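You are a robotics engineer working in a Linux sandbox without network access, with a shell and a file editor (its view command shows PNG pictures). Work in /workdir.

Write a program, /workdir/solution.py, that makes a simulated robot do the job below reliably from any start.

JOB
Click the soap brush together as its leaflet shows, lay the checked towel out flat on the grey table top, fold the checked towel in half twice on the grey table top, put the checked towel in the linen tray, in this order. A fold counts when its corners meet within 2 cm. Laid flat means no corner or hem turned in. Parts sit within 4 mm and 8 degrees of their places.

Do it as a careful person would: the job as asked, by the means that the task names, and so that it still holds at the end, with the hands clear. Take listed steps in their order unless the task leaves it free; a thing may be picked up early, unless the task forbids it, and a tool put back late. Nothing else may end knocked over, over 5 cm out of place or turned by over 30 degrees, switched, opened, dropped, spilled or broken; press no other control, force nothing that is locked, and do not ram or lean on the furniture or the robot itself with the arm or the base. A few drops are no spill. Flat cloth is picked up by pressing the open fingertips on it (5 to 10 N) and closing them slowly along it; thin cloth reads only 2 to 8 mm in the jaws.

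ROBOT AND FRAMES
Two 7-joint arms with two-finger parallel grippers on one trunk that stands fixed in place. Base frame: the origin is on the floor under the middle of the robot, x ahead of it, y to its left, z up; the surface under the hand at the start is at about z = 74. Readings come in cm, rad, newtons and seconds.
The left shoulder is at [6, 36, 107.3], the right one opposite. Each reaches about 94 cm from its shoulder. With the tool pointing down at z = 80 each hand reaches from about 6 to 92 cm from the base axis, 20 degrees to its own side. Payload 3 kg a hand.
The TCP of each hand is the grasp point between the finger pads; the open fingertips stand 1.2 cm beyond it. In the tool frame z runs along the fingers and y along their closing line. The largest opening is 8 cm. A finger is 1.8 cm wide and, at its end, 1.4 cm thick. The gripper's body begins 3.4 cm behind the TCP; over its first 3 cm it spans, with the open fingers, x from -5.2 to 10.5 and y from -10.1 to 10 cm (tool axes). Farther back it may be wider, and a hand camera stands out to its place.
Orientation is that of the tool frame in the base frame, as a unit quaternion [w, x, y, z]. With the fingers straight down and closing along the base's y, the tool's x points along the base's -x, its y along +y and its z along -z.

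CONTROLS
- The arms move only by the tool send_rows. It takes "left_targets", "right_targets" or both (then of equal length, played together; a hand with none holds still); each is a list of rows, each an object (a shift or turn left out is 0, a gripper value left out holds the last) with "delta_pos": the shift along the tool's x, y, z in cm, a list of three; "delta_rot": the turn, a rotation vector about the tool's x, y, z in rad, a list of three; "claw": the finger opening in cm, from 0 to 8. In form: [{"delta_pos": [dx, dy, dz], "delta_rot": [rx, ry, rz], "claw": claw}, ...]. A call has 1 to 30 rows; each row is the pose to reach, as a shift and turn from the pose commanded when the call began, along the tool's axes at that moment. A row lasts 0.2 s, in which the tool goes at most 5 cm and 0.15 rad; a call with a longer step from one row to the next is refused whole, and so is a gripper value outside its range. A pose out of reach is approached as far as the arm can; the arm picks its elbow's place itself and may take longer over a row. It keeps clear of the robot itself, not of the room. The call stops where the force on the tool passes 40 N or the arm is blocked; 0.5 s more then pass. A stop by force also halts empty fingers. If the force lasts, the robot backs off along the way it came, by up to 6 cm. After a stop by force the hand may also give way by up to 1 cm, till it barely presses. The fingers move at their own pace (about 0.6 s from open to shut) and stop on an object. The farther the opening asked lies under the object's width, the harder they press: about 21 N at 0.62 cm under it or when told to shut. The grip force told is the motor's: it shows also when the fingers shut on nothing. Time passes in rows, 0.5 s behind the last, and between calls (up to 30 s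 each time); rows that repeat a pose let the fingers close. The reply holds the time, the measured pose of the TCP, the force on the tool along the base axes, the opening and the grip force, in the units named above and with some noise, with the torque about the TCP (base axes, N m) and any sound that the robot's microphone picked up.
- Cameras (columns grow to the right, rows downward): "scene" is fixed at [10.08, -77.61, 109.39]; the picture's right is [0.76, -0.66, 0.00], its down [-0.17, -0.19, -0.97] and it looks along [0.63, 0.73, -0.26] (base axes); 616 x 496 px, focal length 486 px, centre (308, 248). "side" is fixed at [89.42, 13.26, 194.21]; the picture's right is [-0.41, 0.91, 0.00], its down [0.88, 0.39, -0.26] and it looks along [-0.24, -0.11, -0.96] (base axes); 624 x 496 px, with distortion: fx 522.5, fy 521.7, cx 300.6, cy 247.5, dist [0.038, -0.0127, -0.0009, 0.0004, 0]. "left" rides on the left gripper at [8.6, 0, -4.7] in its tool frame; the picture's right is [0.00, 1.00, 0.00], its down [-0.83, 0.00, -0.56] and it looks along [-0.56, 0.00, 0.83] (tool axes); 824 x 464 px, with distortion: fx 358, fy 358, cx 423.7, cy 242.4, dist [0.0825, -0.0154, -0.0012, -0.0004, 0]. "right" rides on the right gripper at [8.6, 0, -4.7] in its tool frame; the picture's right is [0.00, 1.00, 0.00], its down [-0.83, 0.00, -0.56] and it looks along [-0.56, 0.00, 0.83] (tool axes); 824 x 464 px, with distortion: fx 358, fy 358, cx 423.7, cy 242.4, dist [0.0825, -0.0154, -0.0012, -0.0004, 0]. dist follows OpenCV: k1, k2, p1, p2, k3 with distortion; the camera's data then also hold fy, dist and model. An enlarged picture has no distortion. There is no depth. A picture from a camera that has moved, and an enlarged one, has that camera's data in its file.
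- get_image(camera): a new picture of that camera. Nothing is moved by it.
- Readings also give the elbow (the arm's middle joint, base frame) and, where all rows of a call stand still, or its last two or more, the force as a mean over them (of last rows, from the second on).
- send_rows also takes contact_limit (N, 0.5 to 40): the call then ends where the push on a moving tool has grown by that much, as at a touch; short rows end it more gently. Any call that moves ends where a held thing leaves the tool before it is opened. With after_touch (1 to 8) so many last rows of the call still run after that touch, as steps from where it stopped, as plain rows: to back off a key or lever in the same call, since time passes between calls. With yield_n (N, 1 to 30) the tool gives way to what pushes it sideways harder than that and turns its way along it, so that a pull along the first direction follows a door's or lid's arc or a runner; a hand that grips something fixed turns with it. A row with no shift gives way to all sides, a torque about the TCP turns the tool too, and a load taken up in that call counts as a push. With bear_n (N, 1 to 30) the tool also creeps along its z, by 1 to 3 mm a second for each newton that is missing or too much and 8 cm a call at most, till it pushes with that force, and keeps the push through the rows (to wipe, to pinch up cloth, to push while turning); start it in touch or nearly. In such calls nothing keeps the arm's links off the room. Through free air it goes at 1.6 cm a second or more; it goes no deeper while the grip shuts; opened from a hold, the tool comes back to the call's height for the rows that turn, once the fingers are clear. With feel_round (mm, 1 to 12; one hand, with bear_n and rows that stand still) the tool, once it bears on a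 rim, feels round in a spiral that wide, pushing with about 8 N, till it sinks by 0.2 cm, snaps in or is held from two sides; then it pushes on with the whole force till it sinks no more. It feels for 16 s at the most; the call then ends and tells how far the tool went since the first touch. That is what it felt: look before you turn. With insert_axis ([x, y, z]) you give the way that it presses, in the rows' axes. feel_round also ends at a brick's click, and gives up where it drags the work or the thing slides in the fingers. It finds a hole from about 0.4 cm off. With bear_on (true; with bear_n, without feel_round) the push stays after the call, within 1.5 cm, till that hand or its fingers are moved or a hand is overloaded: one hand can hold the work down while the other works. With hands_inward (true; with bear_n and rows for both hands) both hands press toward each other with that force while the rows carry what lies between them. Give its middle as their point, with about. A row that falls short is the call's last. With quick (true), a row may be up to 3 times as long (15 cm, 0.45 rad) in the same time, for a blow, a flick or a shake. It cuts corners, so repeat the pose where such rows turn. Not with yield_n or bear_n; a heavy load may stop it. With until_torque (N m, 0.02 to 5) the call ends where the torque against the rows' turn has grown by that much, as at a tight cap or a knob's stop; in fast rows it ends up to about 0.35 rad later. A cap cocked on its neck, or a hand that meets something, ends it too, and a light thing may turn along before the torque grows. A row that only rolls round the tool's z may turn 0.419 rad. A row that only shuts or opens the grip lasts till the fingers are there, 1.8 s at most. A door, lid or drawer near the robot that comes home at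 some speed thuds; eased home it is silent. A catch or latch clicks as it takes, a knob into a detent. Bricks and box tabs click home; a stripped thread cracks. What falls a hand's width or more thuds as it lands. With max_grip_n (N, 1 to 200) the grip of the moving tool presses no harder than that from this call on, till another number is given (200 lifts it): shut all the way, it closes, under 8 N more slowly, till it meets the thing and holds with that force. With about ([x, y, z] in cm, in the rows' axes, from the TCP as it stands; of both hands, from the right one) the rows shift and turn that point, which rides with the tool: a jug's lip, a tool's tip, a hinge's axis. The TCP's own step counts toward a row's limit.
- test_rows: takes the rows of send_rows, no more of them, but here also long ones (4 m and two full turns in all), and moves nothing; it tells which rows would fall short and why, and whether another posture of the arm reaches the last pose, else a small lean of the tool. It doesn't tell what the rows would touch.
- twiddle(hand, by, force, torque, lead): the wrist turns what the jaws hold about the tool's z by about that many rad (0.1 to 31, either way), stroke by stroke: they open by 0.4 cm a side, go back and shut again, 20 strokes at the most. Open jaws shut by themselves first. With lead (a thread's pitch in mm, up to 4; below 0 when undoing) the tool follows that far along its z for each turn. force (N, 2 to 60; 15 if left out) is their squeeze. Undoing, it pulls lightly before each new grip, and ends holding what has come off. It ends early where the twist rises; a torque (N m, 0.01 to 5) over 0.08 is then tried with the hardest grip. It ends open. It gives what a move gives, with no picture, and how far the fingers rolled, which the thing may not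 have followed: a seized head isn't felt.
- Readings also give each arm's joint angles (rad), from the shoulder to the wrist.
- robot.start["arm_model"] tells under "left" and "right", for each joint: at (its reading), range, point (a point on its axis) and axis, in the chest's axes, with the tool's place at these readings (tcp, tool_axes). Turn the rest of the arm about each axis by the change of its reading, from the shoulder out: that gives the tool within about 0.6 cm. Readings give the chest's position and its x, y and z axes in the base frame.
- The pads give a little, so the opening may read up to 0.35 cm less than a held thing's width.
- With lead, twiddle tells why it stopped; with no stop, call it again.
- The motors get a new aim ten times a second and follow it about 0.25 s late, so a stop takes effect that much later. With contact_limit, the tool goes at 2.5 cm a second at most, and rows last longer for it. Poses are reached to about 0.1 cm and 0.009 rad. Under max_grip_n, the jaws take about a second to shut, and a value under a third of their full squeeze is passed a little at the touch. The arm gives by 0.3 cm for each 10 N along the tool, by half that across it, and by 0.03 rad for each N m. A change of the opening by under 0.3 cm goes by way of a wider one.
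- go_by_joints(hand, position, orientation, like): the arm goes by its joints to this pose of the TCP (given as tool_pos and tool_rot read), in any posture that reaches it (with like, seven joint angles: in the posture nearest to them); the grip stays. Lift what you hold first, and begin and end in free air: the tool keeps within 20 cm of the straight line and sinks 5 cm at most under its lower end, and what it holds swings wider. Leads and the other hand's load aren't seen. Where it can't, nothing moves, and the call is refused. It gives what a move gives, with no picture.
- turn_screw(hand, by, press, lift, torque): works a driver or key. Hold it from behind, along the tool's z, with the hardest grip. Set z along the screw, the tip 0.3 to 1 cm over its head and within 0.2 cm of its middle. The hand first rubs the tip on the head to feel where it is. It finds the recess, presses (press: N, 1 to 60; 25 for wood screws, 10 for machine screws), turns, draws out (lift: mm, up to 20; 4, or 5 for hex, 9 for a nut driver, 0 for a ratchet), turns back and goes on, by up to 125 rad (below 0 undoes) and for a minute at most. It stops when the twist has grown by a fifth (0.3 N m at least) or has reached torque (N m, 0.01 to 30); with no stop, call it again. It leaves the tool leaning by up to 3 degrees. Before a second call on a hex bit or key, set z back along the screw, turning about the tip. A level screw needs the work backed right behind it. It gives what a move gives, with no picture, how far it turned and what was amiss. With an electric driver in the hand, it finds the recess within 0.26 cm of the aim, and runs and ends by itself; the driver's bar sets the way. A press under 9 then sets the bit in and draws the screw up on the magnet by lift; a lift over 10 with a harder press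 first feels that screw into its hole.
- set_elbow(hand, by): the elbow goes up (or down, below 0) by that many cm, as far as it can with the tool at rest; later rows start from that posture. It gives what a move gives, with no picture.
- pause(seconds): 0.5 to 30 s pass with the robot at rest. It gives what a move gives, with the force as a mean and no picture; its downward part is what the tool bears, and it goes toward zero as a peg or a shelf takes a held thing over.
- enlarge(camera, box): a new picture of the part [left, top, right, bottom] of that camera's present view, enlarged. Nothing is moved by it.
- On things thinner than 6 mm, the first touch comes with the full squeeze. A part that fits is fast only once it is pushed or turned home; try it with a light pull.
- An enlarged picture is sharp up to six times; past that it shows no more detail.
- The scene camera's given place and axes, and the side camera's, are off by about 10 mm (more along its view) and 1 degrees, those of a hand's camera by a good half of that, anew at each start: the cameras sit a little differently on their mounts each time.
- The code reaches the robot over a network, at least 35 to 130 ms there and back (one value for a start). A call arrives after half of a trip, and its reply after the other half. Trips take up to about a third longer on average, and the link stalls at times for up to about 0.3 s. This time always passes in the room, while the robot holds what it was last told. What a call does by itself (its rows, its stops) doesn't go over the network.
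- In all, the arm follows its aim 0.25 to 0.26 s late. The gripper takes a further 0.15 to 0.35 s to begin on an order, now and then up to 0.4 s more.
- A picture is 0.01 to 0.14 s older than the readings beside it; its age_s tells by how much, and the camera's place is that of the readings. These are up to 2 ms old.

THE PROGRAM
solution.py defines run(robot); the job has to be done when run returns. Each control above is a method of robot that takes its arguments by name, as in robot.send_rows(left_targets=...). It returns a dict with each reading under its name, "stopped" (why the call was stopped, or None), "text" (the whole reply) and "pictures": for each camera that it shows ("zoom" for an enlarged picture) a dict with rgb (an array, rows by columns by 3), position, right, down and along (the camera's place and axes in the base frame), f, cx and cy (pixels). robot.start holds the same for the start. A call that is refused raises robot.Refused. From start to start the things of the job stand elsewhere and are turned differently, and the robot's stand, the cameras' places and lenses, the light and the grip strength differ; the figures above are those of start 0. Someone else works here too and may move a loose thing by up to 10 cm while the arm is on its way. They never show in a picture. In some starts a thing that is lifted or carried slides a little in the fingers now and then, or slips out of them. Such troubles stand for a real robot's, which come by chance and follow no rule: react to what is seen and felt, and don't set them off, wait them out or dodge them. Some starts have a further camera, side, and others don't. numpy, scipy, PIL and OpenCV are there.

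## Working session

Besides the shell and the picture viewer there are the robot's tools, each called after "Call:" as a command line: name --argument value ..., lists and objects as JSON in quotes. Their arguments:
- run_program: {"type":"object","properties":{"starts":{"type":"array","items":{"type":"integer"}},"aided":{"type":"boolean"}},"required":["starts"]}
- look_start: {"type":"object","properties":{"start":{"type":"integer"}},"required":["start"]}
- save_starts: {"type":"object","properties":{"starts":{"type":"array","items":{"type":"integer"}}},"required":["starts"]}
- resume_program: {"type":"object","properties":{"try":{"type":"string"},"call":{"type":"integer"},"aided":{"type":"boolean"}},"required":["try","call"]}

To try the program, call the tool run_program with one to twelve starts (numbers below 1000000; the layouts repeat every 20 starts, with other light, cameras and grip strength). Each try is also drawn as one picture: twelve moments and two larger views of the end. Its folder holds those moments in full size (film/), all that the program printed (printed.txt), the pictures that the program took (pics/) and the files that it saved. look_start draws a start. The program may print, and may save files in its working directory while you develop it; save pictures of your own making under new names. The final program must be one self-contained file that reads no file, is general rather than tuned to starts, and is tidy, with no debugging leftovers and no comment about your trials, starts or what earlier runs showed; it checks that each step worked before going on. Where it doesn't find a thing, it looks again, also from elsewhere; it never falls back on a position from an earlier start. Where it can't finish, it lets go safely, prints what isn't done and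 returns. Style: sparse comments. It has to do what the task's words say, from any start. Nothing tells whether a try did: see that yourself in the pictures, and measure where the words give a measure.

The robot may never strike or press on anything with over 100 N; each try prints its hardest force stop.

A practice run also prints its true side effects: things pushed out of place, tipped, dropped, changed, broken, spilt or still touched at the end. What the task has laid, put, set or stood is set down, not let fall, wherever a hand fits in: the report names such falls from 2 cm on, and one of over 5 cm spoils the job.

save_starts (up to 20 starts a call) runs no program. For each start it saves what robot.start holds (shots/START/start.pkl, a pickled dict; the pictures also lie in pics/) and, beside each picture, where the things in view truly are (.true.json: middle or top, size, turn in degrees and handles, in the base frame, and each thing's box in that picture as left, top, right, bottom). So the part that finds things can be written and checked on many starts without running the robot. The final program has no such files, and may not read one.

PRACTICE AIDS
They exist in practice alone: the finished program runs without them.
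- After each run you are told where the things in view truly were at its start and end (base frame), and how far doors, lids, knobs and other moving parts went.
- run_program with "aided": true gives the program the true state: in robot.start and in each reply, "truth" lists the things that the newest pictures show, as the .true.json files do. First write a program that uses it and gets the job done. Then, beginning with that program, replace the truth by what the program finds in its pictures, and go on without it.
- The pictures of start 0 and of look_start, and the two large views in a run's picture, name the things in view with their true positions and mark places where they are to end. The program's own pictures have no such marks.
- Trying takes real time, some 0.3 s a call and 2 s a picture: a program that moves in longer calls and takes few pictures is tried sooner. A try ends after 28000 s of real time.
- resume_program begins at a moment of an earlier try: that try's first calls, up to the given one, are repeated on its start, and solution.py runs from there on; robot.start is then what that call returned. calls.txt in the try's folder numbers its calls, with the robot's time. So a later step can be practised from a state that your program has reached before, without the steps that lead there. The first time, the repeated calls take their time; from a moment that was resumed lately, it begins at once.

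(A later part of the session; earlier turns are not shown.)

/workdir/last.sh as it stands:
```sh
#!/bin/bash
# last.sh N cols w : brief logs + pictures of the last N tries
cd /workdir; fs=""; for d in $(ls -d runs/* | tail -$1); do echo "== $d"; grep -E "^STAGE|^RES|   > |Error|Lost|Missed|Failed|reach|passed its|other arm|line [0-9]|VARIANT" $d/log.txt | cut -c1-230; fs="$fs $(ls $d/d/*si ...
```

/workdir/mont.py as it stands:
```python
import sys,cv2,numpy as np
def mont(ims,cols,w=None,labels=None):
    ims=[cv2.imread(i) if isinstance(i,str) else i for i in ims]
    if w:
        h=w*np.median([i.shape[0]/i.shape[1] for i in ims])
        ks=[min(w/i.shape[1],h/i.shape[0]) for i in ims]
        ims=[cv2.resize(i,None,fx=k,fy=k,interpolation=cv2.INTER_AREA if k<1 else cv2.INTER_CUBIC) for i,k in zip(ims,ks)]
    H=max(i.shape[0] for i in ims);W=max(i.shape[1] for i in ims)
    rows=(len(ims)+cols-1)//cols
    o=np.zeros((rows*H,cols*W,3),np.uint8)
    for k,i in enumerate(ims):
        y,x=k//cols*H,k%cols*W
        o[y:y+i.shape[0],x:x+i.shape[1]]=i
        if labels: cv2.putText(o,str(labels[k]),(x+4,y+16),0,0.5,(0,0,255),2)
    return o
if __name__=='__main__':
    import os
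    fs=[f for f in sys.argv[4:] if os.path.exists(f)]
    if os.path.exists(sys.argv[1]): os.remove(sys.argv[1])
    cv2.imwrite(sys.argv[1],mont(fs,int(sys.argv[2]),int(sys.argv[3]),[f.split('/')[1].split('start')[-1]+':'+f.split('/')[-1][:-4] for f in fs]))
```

Call:
resume_program --try "164_start123" --call 194 --aided true

```text
start 123: the program ran to its end; ended at 469 s after 61 calls; force stops 0; side effects: none; picture: runs/166_start123/film.png
truly, at the start (base frame, cm): brush dish middle [68.2, 29.2, 75.0], turned 172.0 degrees; bristle head middle [59.7, 41.7, 76.1], turned -32.0 degrees; brush seal middle [71.5, 46.1, 74.9], turned -111.0 degrees; soap chamber middle [47.5, 40.1, 76.2], turned -72.0 degrees; push top middle [52.9, 49.6, 74.9], turned -116.0 degrees; checked towel middle [66.0, 1.4, 76.1], its own corners [[64.8, 13.4, 74.1], [71.3, 5.0, 74.1], [73.6, 4.1, 74.1], [61.0, -8.5, 74.1]], 20% lying open; grey table top top [72.7, 5.2, 74.0], turned -90.0 degrees; linen tray top [66.1, -27.4, 74.6], turned -89.0 degrees; linen tray middle [66.1, -27.4, 75.4], turned -89.0 degrees; ring rest middle [71.5, 46.1, 74.3], turned -111.0 degrees
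truly, at the end (base frame, cm): brush dish middle [60.6, 48.0, 75.0], turned 177.0 degrees; bristle head middle [60.7, 48.0, 76.9], turned -33.0 degrees; brush seal middle [60.8, 48.0, 77.9], turned -102.0 degrees; soap chamber middle [60.7, 48.0, 80.4], turned -73.0 degrees; push top middle [60.7, 48.0, 82.9], turned -117.0 degrees; checked towel middle [56.3, 11.3, 74.4], its own corners [[45.2, 19.7, 74.2], [45.0, 19.4, 74.3], [46.8, 20.9, 74.2], [45.0, 19.5, 74.1]], 26% lying open; grey table top top [72.7, 5.2, 74.0], turned -90.0 degrees; linen tray top [66.1, -27.4, 74.6], turned -89.0 degrees; ring rest middle [71.5, 46.1, 74.3], turned -111.0 degrees
```

```bash
cd /workdir && ./last.sh 1; grep -E " redraw " runs/166*/log.txt | head -4 | cut -c1-220
```

```text
== runs/166_start123
STAGE s @006 mid[-9. -0.] L[47.5 47.2] W[16.8 17.2] r0.8 b0.3 a0.516 open 0.5 PAIRS L23 [-0.2 -0.1] [-0.3 -0.1]
   > JUT 1.6
   > jut 1.38 0.12
   > OFF -1.4
   > pinched l 0.25
   > pinched r 0.4
   > V 0.8 1.1 8.5 13 x [ 1.  -0.9  0.1 -0.2] y [ 0.4 -1.2  0.5  0.3] 2.5
   > V 0.8 0.4 5 13 x [ 1.4 -0.5 -0.2 -0.5] y [ 0.9 -0.5 -0.1 -0.4] 2.4
   > V 0 1.1 8.5 13 x [ 1.  -0.8  0.2 -0.2] y [ 0.5 -1.   0.4  0.2] 2.3
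   > V 0 0.4 2.5 13 x [ 1.6 -0.4 -0.4 -0.9] y [ 1.3 -0.1 -0.4 -0.9] 3.3
   > V 0 0.9 14 13 x [ 0.5 -1.4  0.8  0.2] y [-0.2 -1.6  1.1  0.9] 3.5
   > V 0 0.66 4.5 24 x [ 1.4 -0.5 -0.3 -0.7] y [ 1.1 -0.4 -0.1 -0.4] 2.6
   > V -0.5 0.66 4.5 13 x [ 1.3 -0.5 -0.3 -0.5] y [ 1.  -0.4 -0.2 -0.5] 2.3
STAGE b @060 mid[-4.  0.] L[23.8 24.4] W[17.8 16.8] r0.7 b1.0 a0.266 open 0.26 SPREAD 2.3 x[-0.3 -0.5  1.3 -0.5] y[-0.2 -0.5  1.  -0.4]
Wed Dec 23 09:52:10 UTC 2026
25 [69|388.3] redraw l:[41.7,10.7,100.9] w0.25 g16 F[0,-1,0] r:[55.1,10.6,101.1] w0.44 g19 F[1,0,-1] [0.3,-0.4,0.3,2.8,-0.9,0.3,-0.1] [0.3,0.7,0.6,1.3,-0.2,1.4,-2.3]
26 [81|392.3] redraw l:[33.8,17.6,100.9] w0.25 g17 F[1,0,1] r:[33.8,4.1,101.1] w0.45 g17 F[-2,0,-1] [1.2,-1.1,-1.1,3.0,-0.5,0.7,-2.4] [0.2,-0.2,0.7,2.5,0.6,0.7,-1.1]
27 [87|394.3] redraw l:[33.9,17.2,84.6] w0.25 g17 F[0,0,0] r:[33.6,4.6,84.6] w0.45 g17 F[0,0,-1] [1.8,-0.7,-1.8,3.0,-0.6,0.2,-2.5] [0.3,0.3,0.6,2.6,0.2,0.1,-0.9]
28 [99|397.3] redraw l:[62.4,17.6,82.8] w0.25 g17 F[1,1,0] r:[62.4,4.4,83.7] w0.45 g17 F[0,0,0] [2.0,-1.5,-1.9,2.1,-0.5,0.6,-3.1] [0.2,0.7,0.4,1.8,0.0,0.5,-1.1]
```

```bash
cd /workdir && wc -l src/*.py && cat src/g_towel.py
```

```text
  222 src/a_base.py
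  228 src/b_cam.py
   57 src/c_site.py
  164 src/d_find.py
  132 src/e_cloth.py
  308 src/f_brush.py
  520 src/g_towel.py
 1631 total


class Towel:
    """Lays the towel out, folds it and puts it in the tray."""

    def __init__(self, arms, eyes, site):
        self.arms, self.eyes, self.site = arms, eyes, site
        self.twist = {}
        self.relays = self.strokes = self.skims = self.misses = 0
        self.choose_room()

    def choose_room(self):
        """Finds where the flat towel has most room, not far from the tray and the table's front edge."""
        site = self.site
        share = np.linspace(-0.5, 0.5, 13)
        rim = np.vstack([lattice((-0.5, 0.5), share, (0,)), lattice(share, (-0.5, 0.5), (0,))]) * [SHORT, LONG, 0]
        places = lattice(site.front + SHORT / 2 + np.arange(1, 2.6, 0.5),
                         site.tray[0][1] + TRAY_HALF[1] + LONG / 2 + np.arange(0, 8, 0.5), (TABLE,))
        best = -math.inf
        for angle in np.linspace(-0.08, 0.08, 9):
            points = places[:, None] + rim @ turn([0, 0, angle]).T
            margins = np.minimum(site.gaps(points), points[..., 0] - site.front)
            elbow_room = site.gaps(points + 6 * UP, but=("tray",))
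            score = -(np.exp(-margins) + np.exp(-elbow_room / 3)).sum(1) - 0.2 * places[:, :2].sum(1) - 100 * angle ** 2
            if score.max() > best:
                best, self.room, self.angle = score.max(), places[score.argmax(), :2], angle

    def spot(self, ahead, left):
        """A place given from the middle of the room chosen for the towel."""
        return self.room + frame(self.angle) @ [ahead, left]

    def see(self, hand, middle, half, z=0.15):
        z += TABLE
        view = self.eyes.look(hand, at(middle, z) + lattice((-half[0], half[0]), (-half[1], half[1]), (0,)))
        plan = Plan(self.site.screen(view), middle, half, z)
        plan.seen &= self.site.on_table(plan.xy)
        return Cloth(plan)

    def lookout(self, hand, middle, distance=46):
        return self.eyes.pose_for(hand, at(middle, TABLE), distance)

    def aside(self, hand, far=True):
        """A pose out of the other hand's way; the nearer one is over the table, in case the cloth clings to a finger."""
        place = (52, SIDE[hand] * max(46, SIDE[hand] * self.room[1] + 56)) if far else self.spot(-3, 31 * SIDE[hand])
        return self.arms.leaned(hand, at(place, TABLE + 38), down())

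    def stand_over(self, middle):
        """Brings the empty right hand to look down on a place, and the left one out of its way."""
        arms, poses = self.arms, {"left": self.aside("left", middle[1] > self.room[1] + 4), "right": self.lookout("right", middle, 48)}
        arms.move(self.rise([h for h in HANDS if arms.pos(h)[2] < TABLE + 14], 12), poses)
        for hand in HANDS:
            arms.unwind(hand, *poses[hand])
        arms.grip(["right"], 8)

    def find(self, expected):
        """Looks down on the towel with empty hands, first where it is expected."""
        for middle in (expected, self.room, self.site.tray[0], self.spot(0, 22), self.spot(-8, -15)):
            for _ in range(2):
                self.stand_over(middle)
                cloth = self.see("right", middle, (23, 32), self.floor(middle) + 0.2)
                if cloth.area < 60 or dist(cloth.middle, middle) < (5 if cloth.area > 600 else 12):
                    break
                middle = cloth.middle
            if cloth.area > 60:
                return cloth
        raise Failed("the towel shows nowhere on the table")

    def floor(self, place, margin=5.0):
        """The height of the tray's floor where a place lies well inside the tray, else zero."""
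        middle, angle = self.site.tray
        return TRAY_FLOOR * (np.abs((place - middle) @ frame(angle)) < TRAY_HALF - margin).all()

    def rise(self, hands, by):
        return {h: self.arms.leaned(h, self.arms.pos(h) + by * UP, self.arms.rot(h), 0.8) for h in hands}

    def holding(self, hand, place, height, inward, but=(), tilt=0.0):
        """The pose in which a hand holds its pinch so that the cloth leaves it at the given bearing."""
        for extra in np.arange(0, 20, 0.5):
            point = at(place, TABLE + height + extra)
            rotation = self.arms.leaned(hand, point + TIP * UP, turn([0, -tilt, 0]) @ down(inward + self.twist.get(hand, 0)), 1.2)[1]
            position = point - TIP * rotation[:, 2]
            if self.site.room_for(position, rotation, 4, but) > 0.5:
                break
        return position, rotation

    def carry(self, *legs, **options):
        stopped = self.arms.move(*legs, **options)
        if any(self.arms.width(h) < EMPTY for h in self.twist) or (stopped and "contact_limit" not in options):
            raise Lost(stopped or "the towel slipped out")
        return stopped

    def stance(self, hand, place, inward, skew, opening, swing=0.0):
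        """The best pose for a pinch that closes across the inward bearing, or askew, and its yaw from that bearing."""
        options, floor = [], self.floor(place)
        for twist in (skew, skew + math.pi):
            wrist = [abs(self.arms.wrist(hand, place, inward + twist + s)) for s in (0, swing)]
            for pitch in np.arange(-0.8, 0.81, 0.05) if wrist[0] < WRIST_PLAY else ():
                rotation = down(inward + twist, pitch)
                position = at(place, TABLE + floor + 0.9 * abs(math.sin(pitch))) - TIP * rotation[:, 2]
                if self.arms.slack(hand, position + 2 * UP, rotation) > 0.8:
                    room = self.site.room_for(position, rotation, opening, ("tray",) if floor else ())
                    if room > 0.3:
                        cost = 3 * abs(pitch) + 0.05 * sum(w ** 3 for w in wrist) + max(0, 1.2 - room)
                        options.append((cost, position, rotation, twist))
        return min(options, key=lambda o: o[0])[1:] + (opening,) if options else None

    def touch(self, stances, press, clear=1.6):
        """Sets the open fingertips on the cloth and presses."""
        arms = self.arms
        if not all(stances.values()) or dist(*(stances[h][0] if h in stances else arms.pos(h) for h in HANDS)) < 11:
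            raise Lost("no room for the hand")
        self.carry({h: arms.leaned(h, s[0] + 12 * UP, s[1], 0.8) for h, s in stances.items()},
                   {h: arms.leaned(h, s[0] + clear * UP, s[1], 0.3) for h, s in stances.items()},
                   claw={h: s[3] for h, s in stances.items()})
        arms.move({h: (s[0] + 0.5 * UP, s[1]) for h, s in stances.items()}, contact_limit=3.5)
        if any(dist(arms.pos(h), s[0]) > max(2.2, clear / 2) for h, s in stances.items()):
            raise Lost("the hand did not get down to the towel")
        arms.grip(stances, None, None, None, bear_n=press)

    def slide(self, steps, press):
        """Moves the pressing fingertips; each hand's steps are (shift from where it stands, opening)."""
        arms = self.arms
        if arms.send({h: [(arms.pos(h) + at(shift, 0), arms.rot(h), opening) for shift, opening in own]
                      for h, own in steps.items()}, bear_n=press, max_grip_n=SQUEEZE):
            arms.send({h: [(*arms.pose(h), own[-1][1])] for h, own in steps.items()}, max_grip_n=SQUEEZE)

    def drag(self, stances, shifts):
        """Slides the towel over the table under the open fingertips."""
        self.touch(stances, 4, 2.5)
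        count = max(8, math.ceil(max(np.linalg.norm(s) for s in shifts.values())))
        self.slide({h: [(shifts[h] * (k + 1) / count, s[3]) for k in range(count)] for h, s in stances.items()}, 4)

    def take_hold(self, twists, thickness):
        arms = self.arms
        for _ in range(5):
            if min(map(arms.squeeze, twists)) < 5:
                arms.grip(twists, 0, 0, 0)
        arms.move(self.rise(twists, 0.8), claw=dict.fromkeys(twists, 0), hold=2, max_grip_n=SQUEEZE)
        DEBUG_PRINT("pinched", *(f"{h[0]} {arms.width(h)}" for h in twists))
        if not all(thickness[0] < arms.width(h) < thickness[1] for h in twists):
            self.release(twists)
            raise Missed("the pinch did not take the cloth as it should")
        self.twist.update(twists)

    def pinch(self, stances, clear=1.6):
        """Presses the open fingertips on the cloth and shuts them along it."""
        self.touch(stances, 6, clear)
        self.slide({h: [((0, 0), opening) for opening in (s[3], 0, 0)] for h, s in stances.items()}, 6)
        self.take_hold({h: s[2] for h, s in stances.items()}, ANY_PLIES)

    def take_jutting(self, hand, left, thickness):
        """Slips the lower finger under cloth that juts over the table's edge, raises it and shuts the other on it."""
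        def pose(ahead, height, swerve, opening=8.0):
            rotation = turn(turn(side * swerve * UP) @ [0, -TILT, 0]) @ down(-side * math.pi / 2)
            return at((self.site.brink + ahead, left), TABLE + height) + rotation @ [0, side * opening / 2, -TIP], rotation

        side = SIDE[hand]
        self.carry(self.rise([hand], 5), *({hand: pose(*point)} for point in SCOOP[:2]), claw={hand: 8})
        self.carry(*({hand: pose(*point)} for point in SCOOP[2:]), speed=6)
        DEBUG["pic"](hand)
        self.arms.send({hand: [(*pose(*SCOOP[-1], w), w) for w in np.linspace(7.5, 0, 13)]}, max_grip_n=SQUEEZE)
        self.take_hold({hand: -1.2 * side}, thickness)

    def take_flat(self, corners):
        """Slides corners out over the table's edge and takes them between the pads; a pinch would knot their tips."""
        grips = {h: c.place + DEBUG["depth"] * c.inward for h, c in corners.items()}
        widest = np.interp(self.site.front, (32, 37, 42), (18, 25, 40))
        goals = {h: (self.site.brink - 0.2, SIDE[h] * min(SIDE[h] * grip[1], widest)) for h, grip in grips.items()}
        self.drag({h: self.stance(h, grips[h] + c.inward + [1.3, 0], -0.3 * SIDE[h], 0, 0.6, -SIDE[h]) for h, c in corners.items()},
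                  {h: goals[h] - grips[h] for h in corners})
        DEBUG["pic"](*corners)
        for hand, goal in goals.items():
            self.take_jutting(hand, goal[1], ANY_PLIES)

    def release(self, hands, by=3.7):
        self.arms.send({h: [(*self.arms.pose(h), self.arms.width(h) + by)] for h in hands})
        for hand in hands:
            self.twist.pop(hand, None)

    def let_go(self):
        """Sets down whatever is still held within the towel's room, without drawing the hands apart."""
        arms = self.arms
        held = [h for h in self.twist if arms.width(h) > EMPTY]
        middle = np.mean([arms.pos(h) for h in held or HANDS], 0)
        if held and (middle[2] > TABLE + 5 or middle[0] < self.site.brink - 2):
            free = [h for h in HANDS if h not in held]
            arms.move(self.rise(HANDS, 8), {h: self.aside(h) for h in free})
            for height in (max(middle[2] - TABLE, 20), 7):
                shift = at(self.spot(-2, 0), TABLE + height) - np.mean([arms.pos(h) for h in held], 0)
                arms.move({h: arms.leaned(h, arms.pos(h) + shift, arms.rot(h)) for h in held})
        self.release(HANDS)

    def hang_length(self, hand):
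        """How far the towel hangs below a hand, seen from the side by the other."""
        view = self.site.screen(self.eyes.look(OTHER[hand]))
        top = self.arms.pos(hand) + TIP * self.arms.rot(hand)[:, 2]
        across = unit(np.cross(top - view.eye, UP))
        drop, aside = np.mgrid[15:54.5:0.15, -15:15:0.15]
        uv = view.pixels(top - drop[..., None] * UP + aside[..., None] * across).astype(np.float32)
        seen = cv2.remap(view.clear, uv, None, cv2.INTER_NEAREST) > 0
        _, green, warm = tones(cv2.remap(view.rgb, uv, None, cv2.INTER_LINEAR))
        stripes = opened(seen & (green - np.percentile(green[seen], 25) > 0.05)
                         & (warm - np.median(warm[seen]) < 0.2), 1)
        pieces = blobs(closed(stripes, 12), 800)
        return drop[pieces[0]].max() + 1.0 if pieces else 25.0

    def peek(self, hand, place, cost):
        """The corner of least cost about a place, if it points to the table's edge and no cloth hangs over that."""
        pose = self.lookout(hand, place + [0, 13 * SIDE[hand]], 41)
        self.arms.move(self.rise([hand], 10 * (self.arms.pos(hand)[2] < TABLE + 14)), {hand: pose}, claw={hand: 8})
        self.arms.unwind(hand, *pose)
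        cloth = self.see(hand, place + [6, 0], (18, 26))
        corner = min(cloth.corners(), key=cost, default=None)
        DEBUG_PRINT("corner", corner and (corner.place - place).round(), corner and round(bearing(corner.inward), 1), corner and corner.flaw)
        if corner is None or corner.inward[0] < 0.3 or cost(corner) > 22:
            return None
        near = cloth.outline[np.abs(cloth.outline[:, 1] - place[1]) < 15, 0]
        return None if (near < self.site.front + 0.5).any() else corner

    def draw_out(self, hand, place, cost, pulls):
        """The other hand pulls on, step by step, until this one sees a free corner about a place."""
        for leg in pulls:
            self.carry(leg, speed=18)
            if corner := self.peek(hand, place, cost):
                return corner
        raise Missed("no corner lies free")

    def trail(self, hand, enough):
        """Lets the towel hang, draws its lowest corner out near the table's edge and takes that with the other hand.

        The first hand holds on only if the towel hung long enough.
        """
        side, other = SIDE[hand], OTHER[hand]
        start, inward = np.array([self.site.brink + 1, side * max(side * self.room[1] - 10, -12)]), -side * math.pi / 2
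        post, way = np.array([54, start[1] - 36 * side]), heading(0.45 * side)
        watch = self.arms.leaned(other, at(post, TABLE + 30), down(bearing(start + [8, 0] - post), 0.75))
        poses = {hand: self.holding(hand, start + [8, 0], 59, inward), other: watch}
        self.arms.move(self.rise(HANDS, 15), poses, claw={other: 8}, hold=2)
        for h, pose in poses.items():
            self.arms.unwind(h, *pose)
        length = self.hang_length(hand)
        DEBUG_PRINT("hang", hand[0], length)

        def over(run, sag):
            return {hand: self.holding(hand, start + run * way, max(length - sag, 4), inward)}

        self.carry(over(-1, -4), over(-1, 1), over(10, 4), over(24, 13), speed=18)
        corner = self.draw_out(other, start + [5, 0], lambda c: (c.place - start) @ way + 4 * c.flaw,
                               (over(37, sag) for sag in (22, 15, 7)))
        if length < enough:
            self.carry(over(33, length))
            self.release([hand])
            self.carry(self.rise([hand], 12), {hand: self.aside(hand, False)})
        else:
            clear = np.clip(side * corner.place[1] + 24, side * start[1] + 16, side * self.room[1] + 25)
            self.carry({hand: self.holding(hand, (start[0] + 27, side * clear), max(length - 35, 4), inward)})
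        self.take_flat({other: corner})
        return corner
< truncated lines 268-287 >
...pan, 38))
        return self.stretch(most) - 0.8

    def open_diagonal(self, span):
        """With opposite corners in hand, draws the other two out on the table and takes the upper flap's long hem."""
        brink = self.site.brink - self.room[0]
        self.carry(*(self.both(brink + run, span, height) for run, height in ((-4, 31), (-2, 26), (6, 22), (26, 8))), speed=13)
        beside = {h: self.arms.pos(h) + 5 * unit(self.arms.pos(OTHER[h]) - self.arms.pos(h)) + [0.6, 0, -1.4] for h in HANDS}
        turns = [weave(Plan(self.eyes.look(h), place, (1.6, 3), place[2], 0.04)) for h, place in beside.items()]
        DEBUG_PRINT("weave", *np.degrees(turns).round())
        hand = "left" if sum(turns) > 0 else "right"
        self.carry(self.both(brink + 27, span - 4, 3))
        self.release([hand])
        place, ease = self.spot(brink + 5, 10 * SIDE[hand]), {**self.both(brink + 23, span - 8, 6), **self.rise([hand], 12)}
        self.take_flat({hand: self.draw_out(hand, place, lambda c: 2 * dist(c.place, place) + 6 * c.flaw, [ease])})

    def lay(self):
        """Lifts the towel by a long hem, lets it hang before the table and draws it on over the edge."""
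        self.twist = dict.fromkeys(HANDS, 0.0)
        span, brink = self.lift_apart(np.clip(self.span() - 2, 26, 39), LONG + 1), self.site.front - self.room[0]
        if not LONG - 6 < span < LONG - 0.5:
            self.release([max(HANDS, key=self.arms.width)])
            raise Missed("these are not the ends of a long hem")
        DEBUG["pic"](*HANDS)
        path = (brink - 6, 38, 0), (brink - 6, 22, 0), (-10, 12, 0), (4, 5, 0.3), (10, 3.5, 0.55), (12.4, 1.2, 0.55)
        self.carry(*(self.both(ahead, span, height, tilt=tilt) for ahead, height, tilt in path), speed=16)
        self.release(HANDS, 0.8)
        self.arms.move({h: self.onward(h, 3.6 * heading(self.angle + 0.35 * SIDE[h])) for h in HANDS}, speed=5)

    def onward(self, hand, shift):
        """The farthest place along a shift at which the hand still has room."""
        position, rotation = self.arms.pose(hand)
        places = (position + k * at(shift, 0.2) for k in np.linspace(1, 0, 11))
        return next((p for p in places if self.site.room_for(p, rotation, 1) > 0.3), position)

    def skim(self, sheet):
        """Sweeps the shut fingertips out over the blunt corners, just above the cloth, to open what is turned up."""
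        arms = self.arms
        self.skims += 1
        for k in np.flatnonzero(sheet.blunt > 0.9 * SHARP):
            hand = HANDS[k // 2]
            inward = unit(-SIDE[hand] * sheet.left + sheet.ahead * (1 if k in (0, 3) else -1))
            ends = ((depth, self.stance(hand, sheet.corners[k] + depth * inward, bearing(inward), 0, 0.5))
                    for depth in np.arange(-2, 3))
            depth, stance = next((end for end in ends if end[1]), (0, None))
            DEBUG_PRINT("skim", k, sheet.blunt[k], depth if stance else None)
            if stance:
                end, rotation = stance[0] + 0.4 * UP, stance[1]
                start = end + (max(9, 2 * sheet.blunt[k] + 4) - depth) * at(inward, 0)
                self.carry({hand: arms.leaned(hand, start + 10 * UP, rotation, 0.8), OTHER[hand]: self.aside(OTHER[hand])},
                           {hand: (start + 1.5 * UP, rotation)}, claw={hand: 0.5})
                self.carry({hand: start}, {hand: start}, {hand: end}, speed=8)
                self.carry(self.rise([hand], 12))

    def smooth(self, sheet):
        """Strokes the ends of the shorter long hem outward with the fingertips."""
        way = 1 if sheet.lengths[1] < sheet.lengths[0] else -1
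        stances, strokes = {}, {}
        for hand, corner, width in zip(HANDS, sheet.corners[[1, 2] if way > 0 else [0, 3]], sheet.widths):
            axes = np.array([-SIDE[hand] * sheet.left, -way * sheet.ahead])
            inward = axes.sum(0)
            stances[hand] = next(filter(None, (self.stance(hand, corner + depth * inward, bearing(inward), 0, 3.5)
                                               for depth in (4.2, 5.5, 7))), None)
            strokes[hand] = -np.clip([(LONG - sheet.lengths.min()) / 2, 0.6 * (SHORT - width)], 0.3, [2.2, 1.4]) @ axes
        self.strokes += 1
        self.touch(stances, 4)
        self.slide({h: [(k * strokes[h], 5.0) for k in (0.2, 0.4, 0.6, 0.8, 1, 1)] for h in HANDS}, 4)

    def pick_up(self, cloth):
        """Takes an open corner near the table's edge, and returns it, or else pinches the heap."""
        for corner in sorted(cloth.corners(), key=lambda c: c.flaw) if not self.misses else ():
            hand = "right" if corner.place[1] > 0 else "left"
            hand = OTHER[hand] if abs(corner.place[1]) > 16 else hand
            if corner.flaw < 0.4 and corner.inward[0] > 0.4 and corner.place[0] < self.site.brink + 9:
                self.arms.go(OTHER[hand], self.aside(OTHER[hand]))
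                self.take_flat({hand: corner})
                return corner
        corners = sorted(cloth.corners(), key=lambda c: c.flaw + 0.02 * c.place.sum())
        options = ((h, self.stance(h, c.place + 7 * c.inward, bearing(c.inward), skew, 4.5, -SIDE[h] * math.pi / 2 - bearing(c.inward)))
                   for c in corners[self.misses % 4:] for skew in (-math.pi / 4, math.pi / 4) for h in HANDS)
        hand, stance = next((o for o in options if o[1]), ("right", self.stance("right", cloth.middle, 0, 0, 6.0)))
        self.arms.go(OTHER[hand], self.aside(OTHER[hand]))
        self.pinch({hand: stance}, clear=5)
        return None

    def unravel(self, cloth):
        """From any heap, works its way hand over hand to two neighbouring corners and lays the towel out."""
        corner = self.pick_up(cloth)
        for count, enough in enumerate((52, 52, 52, 51, 50, 50, 0)):
            hand, = self.twist
            clean = corner and corner.flaw < 0.6 and self.arms.width(hand) < ONE_PLY
            try:
                corner = self.trail(hand, enough if count > 3 or clean else math.inf)
                if len(self.twist) == 2:
                    span = self.lift_apart(44, 57)
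                    DEBUG["pic"](*HANDS)
                    if span > LONG - 0.5:
                        self.open_diagonal(span)
                    return self.lay()
            except Missed:
                DEBUG_PRINT("missed")
                if not self.twist:
                    break
        raise Lost("no two corners could be taken")

    def open_hem(self, cloth):
        """The left and right corner of the near hem, if that lies open."""
        for pair in itertools.permutations((c for c in cloth.corners() if c.flaw < 0.7), 2):
            hem = pair[0].place - pair[1].place
            beyond = (cloth.outline - pair[0].place) @ left_of(unit(hem))
            if abs(np.linalg.norm(hem) - LONG) < 1.8 and hem[1] > 3 * abs(hem[0]) and beyond.max() < 2.5:
                return pair
        return None

    def spread(self, cloth, sheet):
        """Takes one step toward a flat towel: the smallest that its shape allows."""
        nearly = sheet.area > 0.89 * LONG * SHORT and sheet.lengths.max() > LONG - 1.8 and sheet.widths.max() > SHORT - 1.8
        if nearly and not self.skims and sheet.ragged < 6 and sheet.blunt.max() > (SHARP if self.strokes else 1.2):
            return self.skim(sheet)
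        if nearly and self.strokes < 2 and sheet.ragged < 2.6 and sheet.blunt.max() < (SHARP if self.strokes else 1.2):
            DEBUG_PRINT("smooth")
            return self.smooth(sheet)
        self.relays, self.strokes, self.skims = self.relays + 1, 0, 0
        if self.relays < 3 and not self.misses and (corners := self.open_hem(cloth)):
            DEBUG_PRINT("turn", *(c.flaw for c in corners))
            self.take_flat(dict(zip(HANDS, corners)))
            return self.lay()
        self.relays = 0
        return self.unravel(cloth)

    def fold_lengthwise(self, sheet):
        """Lifts the towel by the middle of its short hems, so that it hangs double, and draws it on over the table's edge."""
        a, b, c, d = sheet.corners
        places = {"left": (a + b) / 2 - 2.2 * sheet.left, "right": (c + d) / 2 + 2.2 * sheet.left}
        self.pinch({h: self.stance(h, p, bearing(-SIDE[h] * sheet.left), 0, 5.0) for h, p in places.items()})
        span, brink = self.span(), self.site.front - self.room[0]
        self.carry(self.rise(HANDS, 12), self.both(-2, span, 18), self.both(brink - 7, span, 17), speed=15, hold=2)
        self.carry(*(self.both(brink + run, span, height, veer=-self.angle)
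                     for run, height in ((-7, 5), (6, 4), (16.5, 1.5))), speed=13)
        self.release(HANDS)

    def take_middle(self, strip):
        """Takes the doubled towel across its middle: both hems in the left hand, the crease in the right."""
        width, rotation = dist(strip.edge(1), strip.edge(-1)), turn([0, 0.3, 0]) @ down(math.pi)
        for _ in range(3):
            strip = self.jut(strip, width)
            crease, ahead = strip.edge(1), left_of(unit(strip.corners[2] - strip.corners[1]))
            brink = crease - ahead * (crease[0] - self.site.brink) / ahead[0]
            DEBUG_PRINT("jut", width - crease[0] + brink[0], math.degrees(bearing(ahead)))
            position = at(crease - 2.0 * ahead, TABLE + 0.3) - TIP * rotation[:, 2]
            self.arms.go("right", (position + [4, -18, 14], rotation))
            with contextlib.suppress(Missed):
                self.take_jutting("left", brink[1] + DEBUG["off"](), TWO_PLIES)
                self.pinch({"right": (position, rotation, 0, 4.5)}, clear=2.5)
                return (brink + crease) / 2
            self.release(HANDS)
        raise Lost("the doubled towel could not be taken")

    def fold_across(self, strip):
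        """Lifts the doubled towel so that it hangs fourfold, turns it and draws it on over the table's edge."""
        def pair(middle, height, share, slant=TILT):
            poses, swing = {}, -share * math.pi / 2
            for hand, tilt, yaw in (("left", slant, -math.pi / 2), ("right", 0.3, math.pi)):
                point = at(middle - SIDE[hand] * span / 2 * heading(swing), TABLE + height)
                rotation = turn(swing * UP) @ turn([0, -SIDE[hand] * tilt, 0]) @ down(yaw)
                rotation = self.arms.leaned(hand, point + TIP * UP, rotation, 1.5)[1]
                poses[hand] = point - TIP * rotation[:, 2], rotation
            return poses

        taken = self.take_middle(strip)
        span, brink = self.span() - 0.8, np.array([self.site.brink, max(taken[1], -3)])
        self.carry(pair(taken + [1, 0], 7, 0), pair(taken, 26, 0), speed=13)
        self.carry(*(pair(taken + k * (brink - [7, 0] - taken), 26, k) for k in (0.25, 0.5, 0.75, 1)), hold=3)
        # The left fingers lie nearly along the fold while it is drawn, so that no layer forms a pleat.
        path = (-7, 9, TILT), (7, 8.5, 1.1), (22, 8.5, 1.1), (24.5, 1.5, 0.4)
        self.carry(*(pair(brink + [run, 0], height, 1, slant) for run, height, slant in path[:3]), speed=13)
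        DEBUG["pic"](*HANDS)
        self.carry(*(pair(brink + [run, 0], height, 1, slant) for run, height, slant in path[3:]), speed=13)
        DEBUG["pic"](*HANDS)
        self.release(HANDS)
        self.arms.move(*({h: self.arms.pos(h) + [0, out * SIDE[h], up] for h in HANDS} for out, up in ((3, 0.5), (8, 12))), speed=12)

    def jut(self, strip, width):
        """Presses both hands' fingertips on the crease and slides the doubled towel out over the table's edge."""
        hem, back = strip.edge(1) - width * strip.ahead, frame(-bearing(strip.ahead))
        goal = np.array([self.site.brink - DEBUG["jut"](), hem[1]])
        stances, shifts = {}, {}
        for hand in HANDS:
            left, right = (strip.edge(1, 13.5 * SIDE[hand] + finger) - 0.7 * strip.ahead for finger in (4.7, -4.7))
            place = (left + right) / 2
            stances[hand] = self.stance(hand, place, bearing(left_of(right - left)), 0, 8.0)
            shifts[hand] = goal + back @ (place - hem) - place
        self.drag(stances, shifts)
        return Sheet(self.find(goal + [12, 0]).outline)

    def put_in_tray(self, pack):
        """Tows the folded towel over the rim by its closed corner, on a curve that leaves it in line with the tray."""
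        self.sight_tray()
        hand, (middle, angle) = "right", self.site.tray
        corner = max(pack.corners, key=lambda c: c @ heading(-DIAGONAL))
        first, last = unit(corner - pack.middle), heading(angle - DIAGONAL + 0.04)
        # The towel follows like a cart with its axle this far behind its middle.
        start, end = pack.middle - 4.3 * first, middle + 12.4 * heading(angle - DIAGONAL) - 18 * last
        curve = interpolate.CubicHermiteSpline((0, 1), (start, end), dist(start, end) * np.array([0.3 * first, 1.7 * last]))
        self.pinch({hand: self.stance(hand, corner - 1.6 * first, bearing(-first), math.pi / 2, 4.5, -1.2)}, clear=3)
        legs = []
        for share in np.linspace(0, 1, 25) ** 1.3:
            ahead = unit(curve(share, 1))
            place = curve(share) + 17 * ahead
            height = np.interp((place - middle) @ left_of(heading(angle)), (15, 24), (6, 1.5))
            legs.append({hand: self.holding(hand, place, height, bearing(-ahead), ("tray",))})
        self.carry(*legs, {hand: self.holding(hand, place + last, 1.6, bearing(-last), ("tray",))}, speed=10)
        self.release([hand], 2.2)

    def sight_tray(self):
        middle = self.site.tray[0]
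        self.stand_over(middle)
        self.site.tray = find_tray([self.site.screen(self.eyes.look("right"))], middle, (34, 34)) or self.site.tray

    def stow(self):
        """Looks at the towel after every step, and does next what its shape calls for."""
        stage, expected = -1, self.spot(0, -8)
        for count in range(ROUNDS):
            cloth, before = self.find(expected), stage
            sheet, slack = Sheet(cloth.outline), np.interp(count, (ROUNDS / 4, ROUNDS / 2), (0, 0.7))
            slack = DEBUG["slack"](before)
            stage = next((k for k, shape in enumerate(SHAPES[:stage + 2]) if self.misses < 5 and sheet.fits(*shape, slack)), -1)
            stage = DEBUG_STAGE(stage, sheet, self)
            if stage == 2 and self.floor(sheet.middle):
                if all(self.floor(corner, -0.3) for corner in sheet.corners):
                    return
                stage = -1
            try:
                if stage >= 0:
                    (self.fold_lengthwise, self.fold_across, self.put_in_tray)[stage](sheet)
                else:
                    self.spread(cloth, sheet)
                self.misses, expected = 0, (self.spot(-6, 0), self.spot(-4, 0), self.site.tray[0], self.room)[stage]
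            except Lost as e:
                DEBUG_PRINT("LOST", e)
                self.let_go()
                self.misses, expected = self.misses + 1, self.room
        raise Failed("the towel does not come to lie as it should")
```

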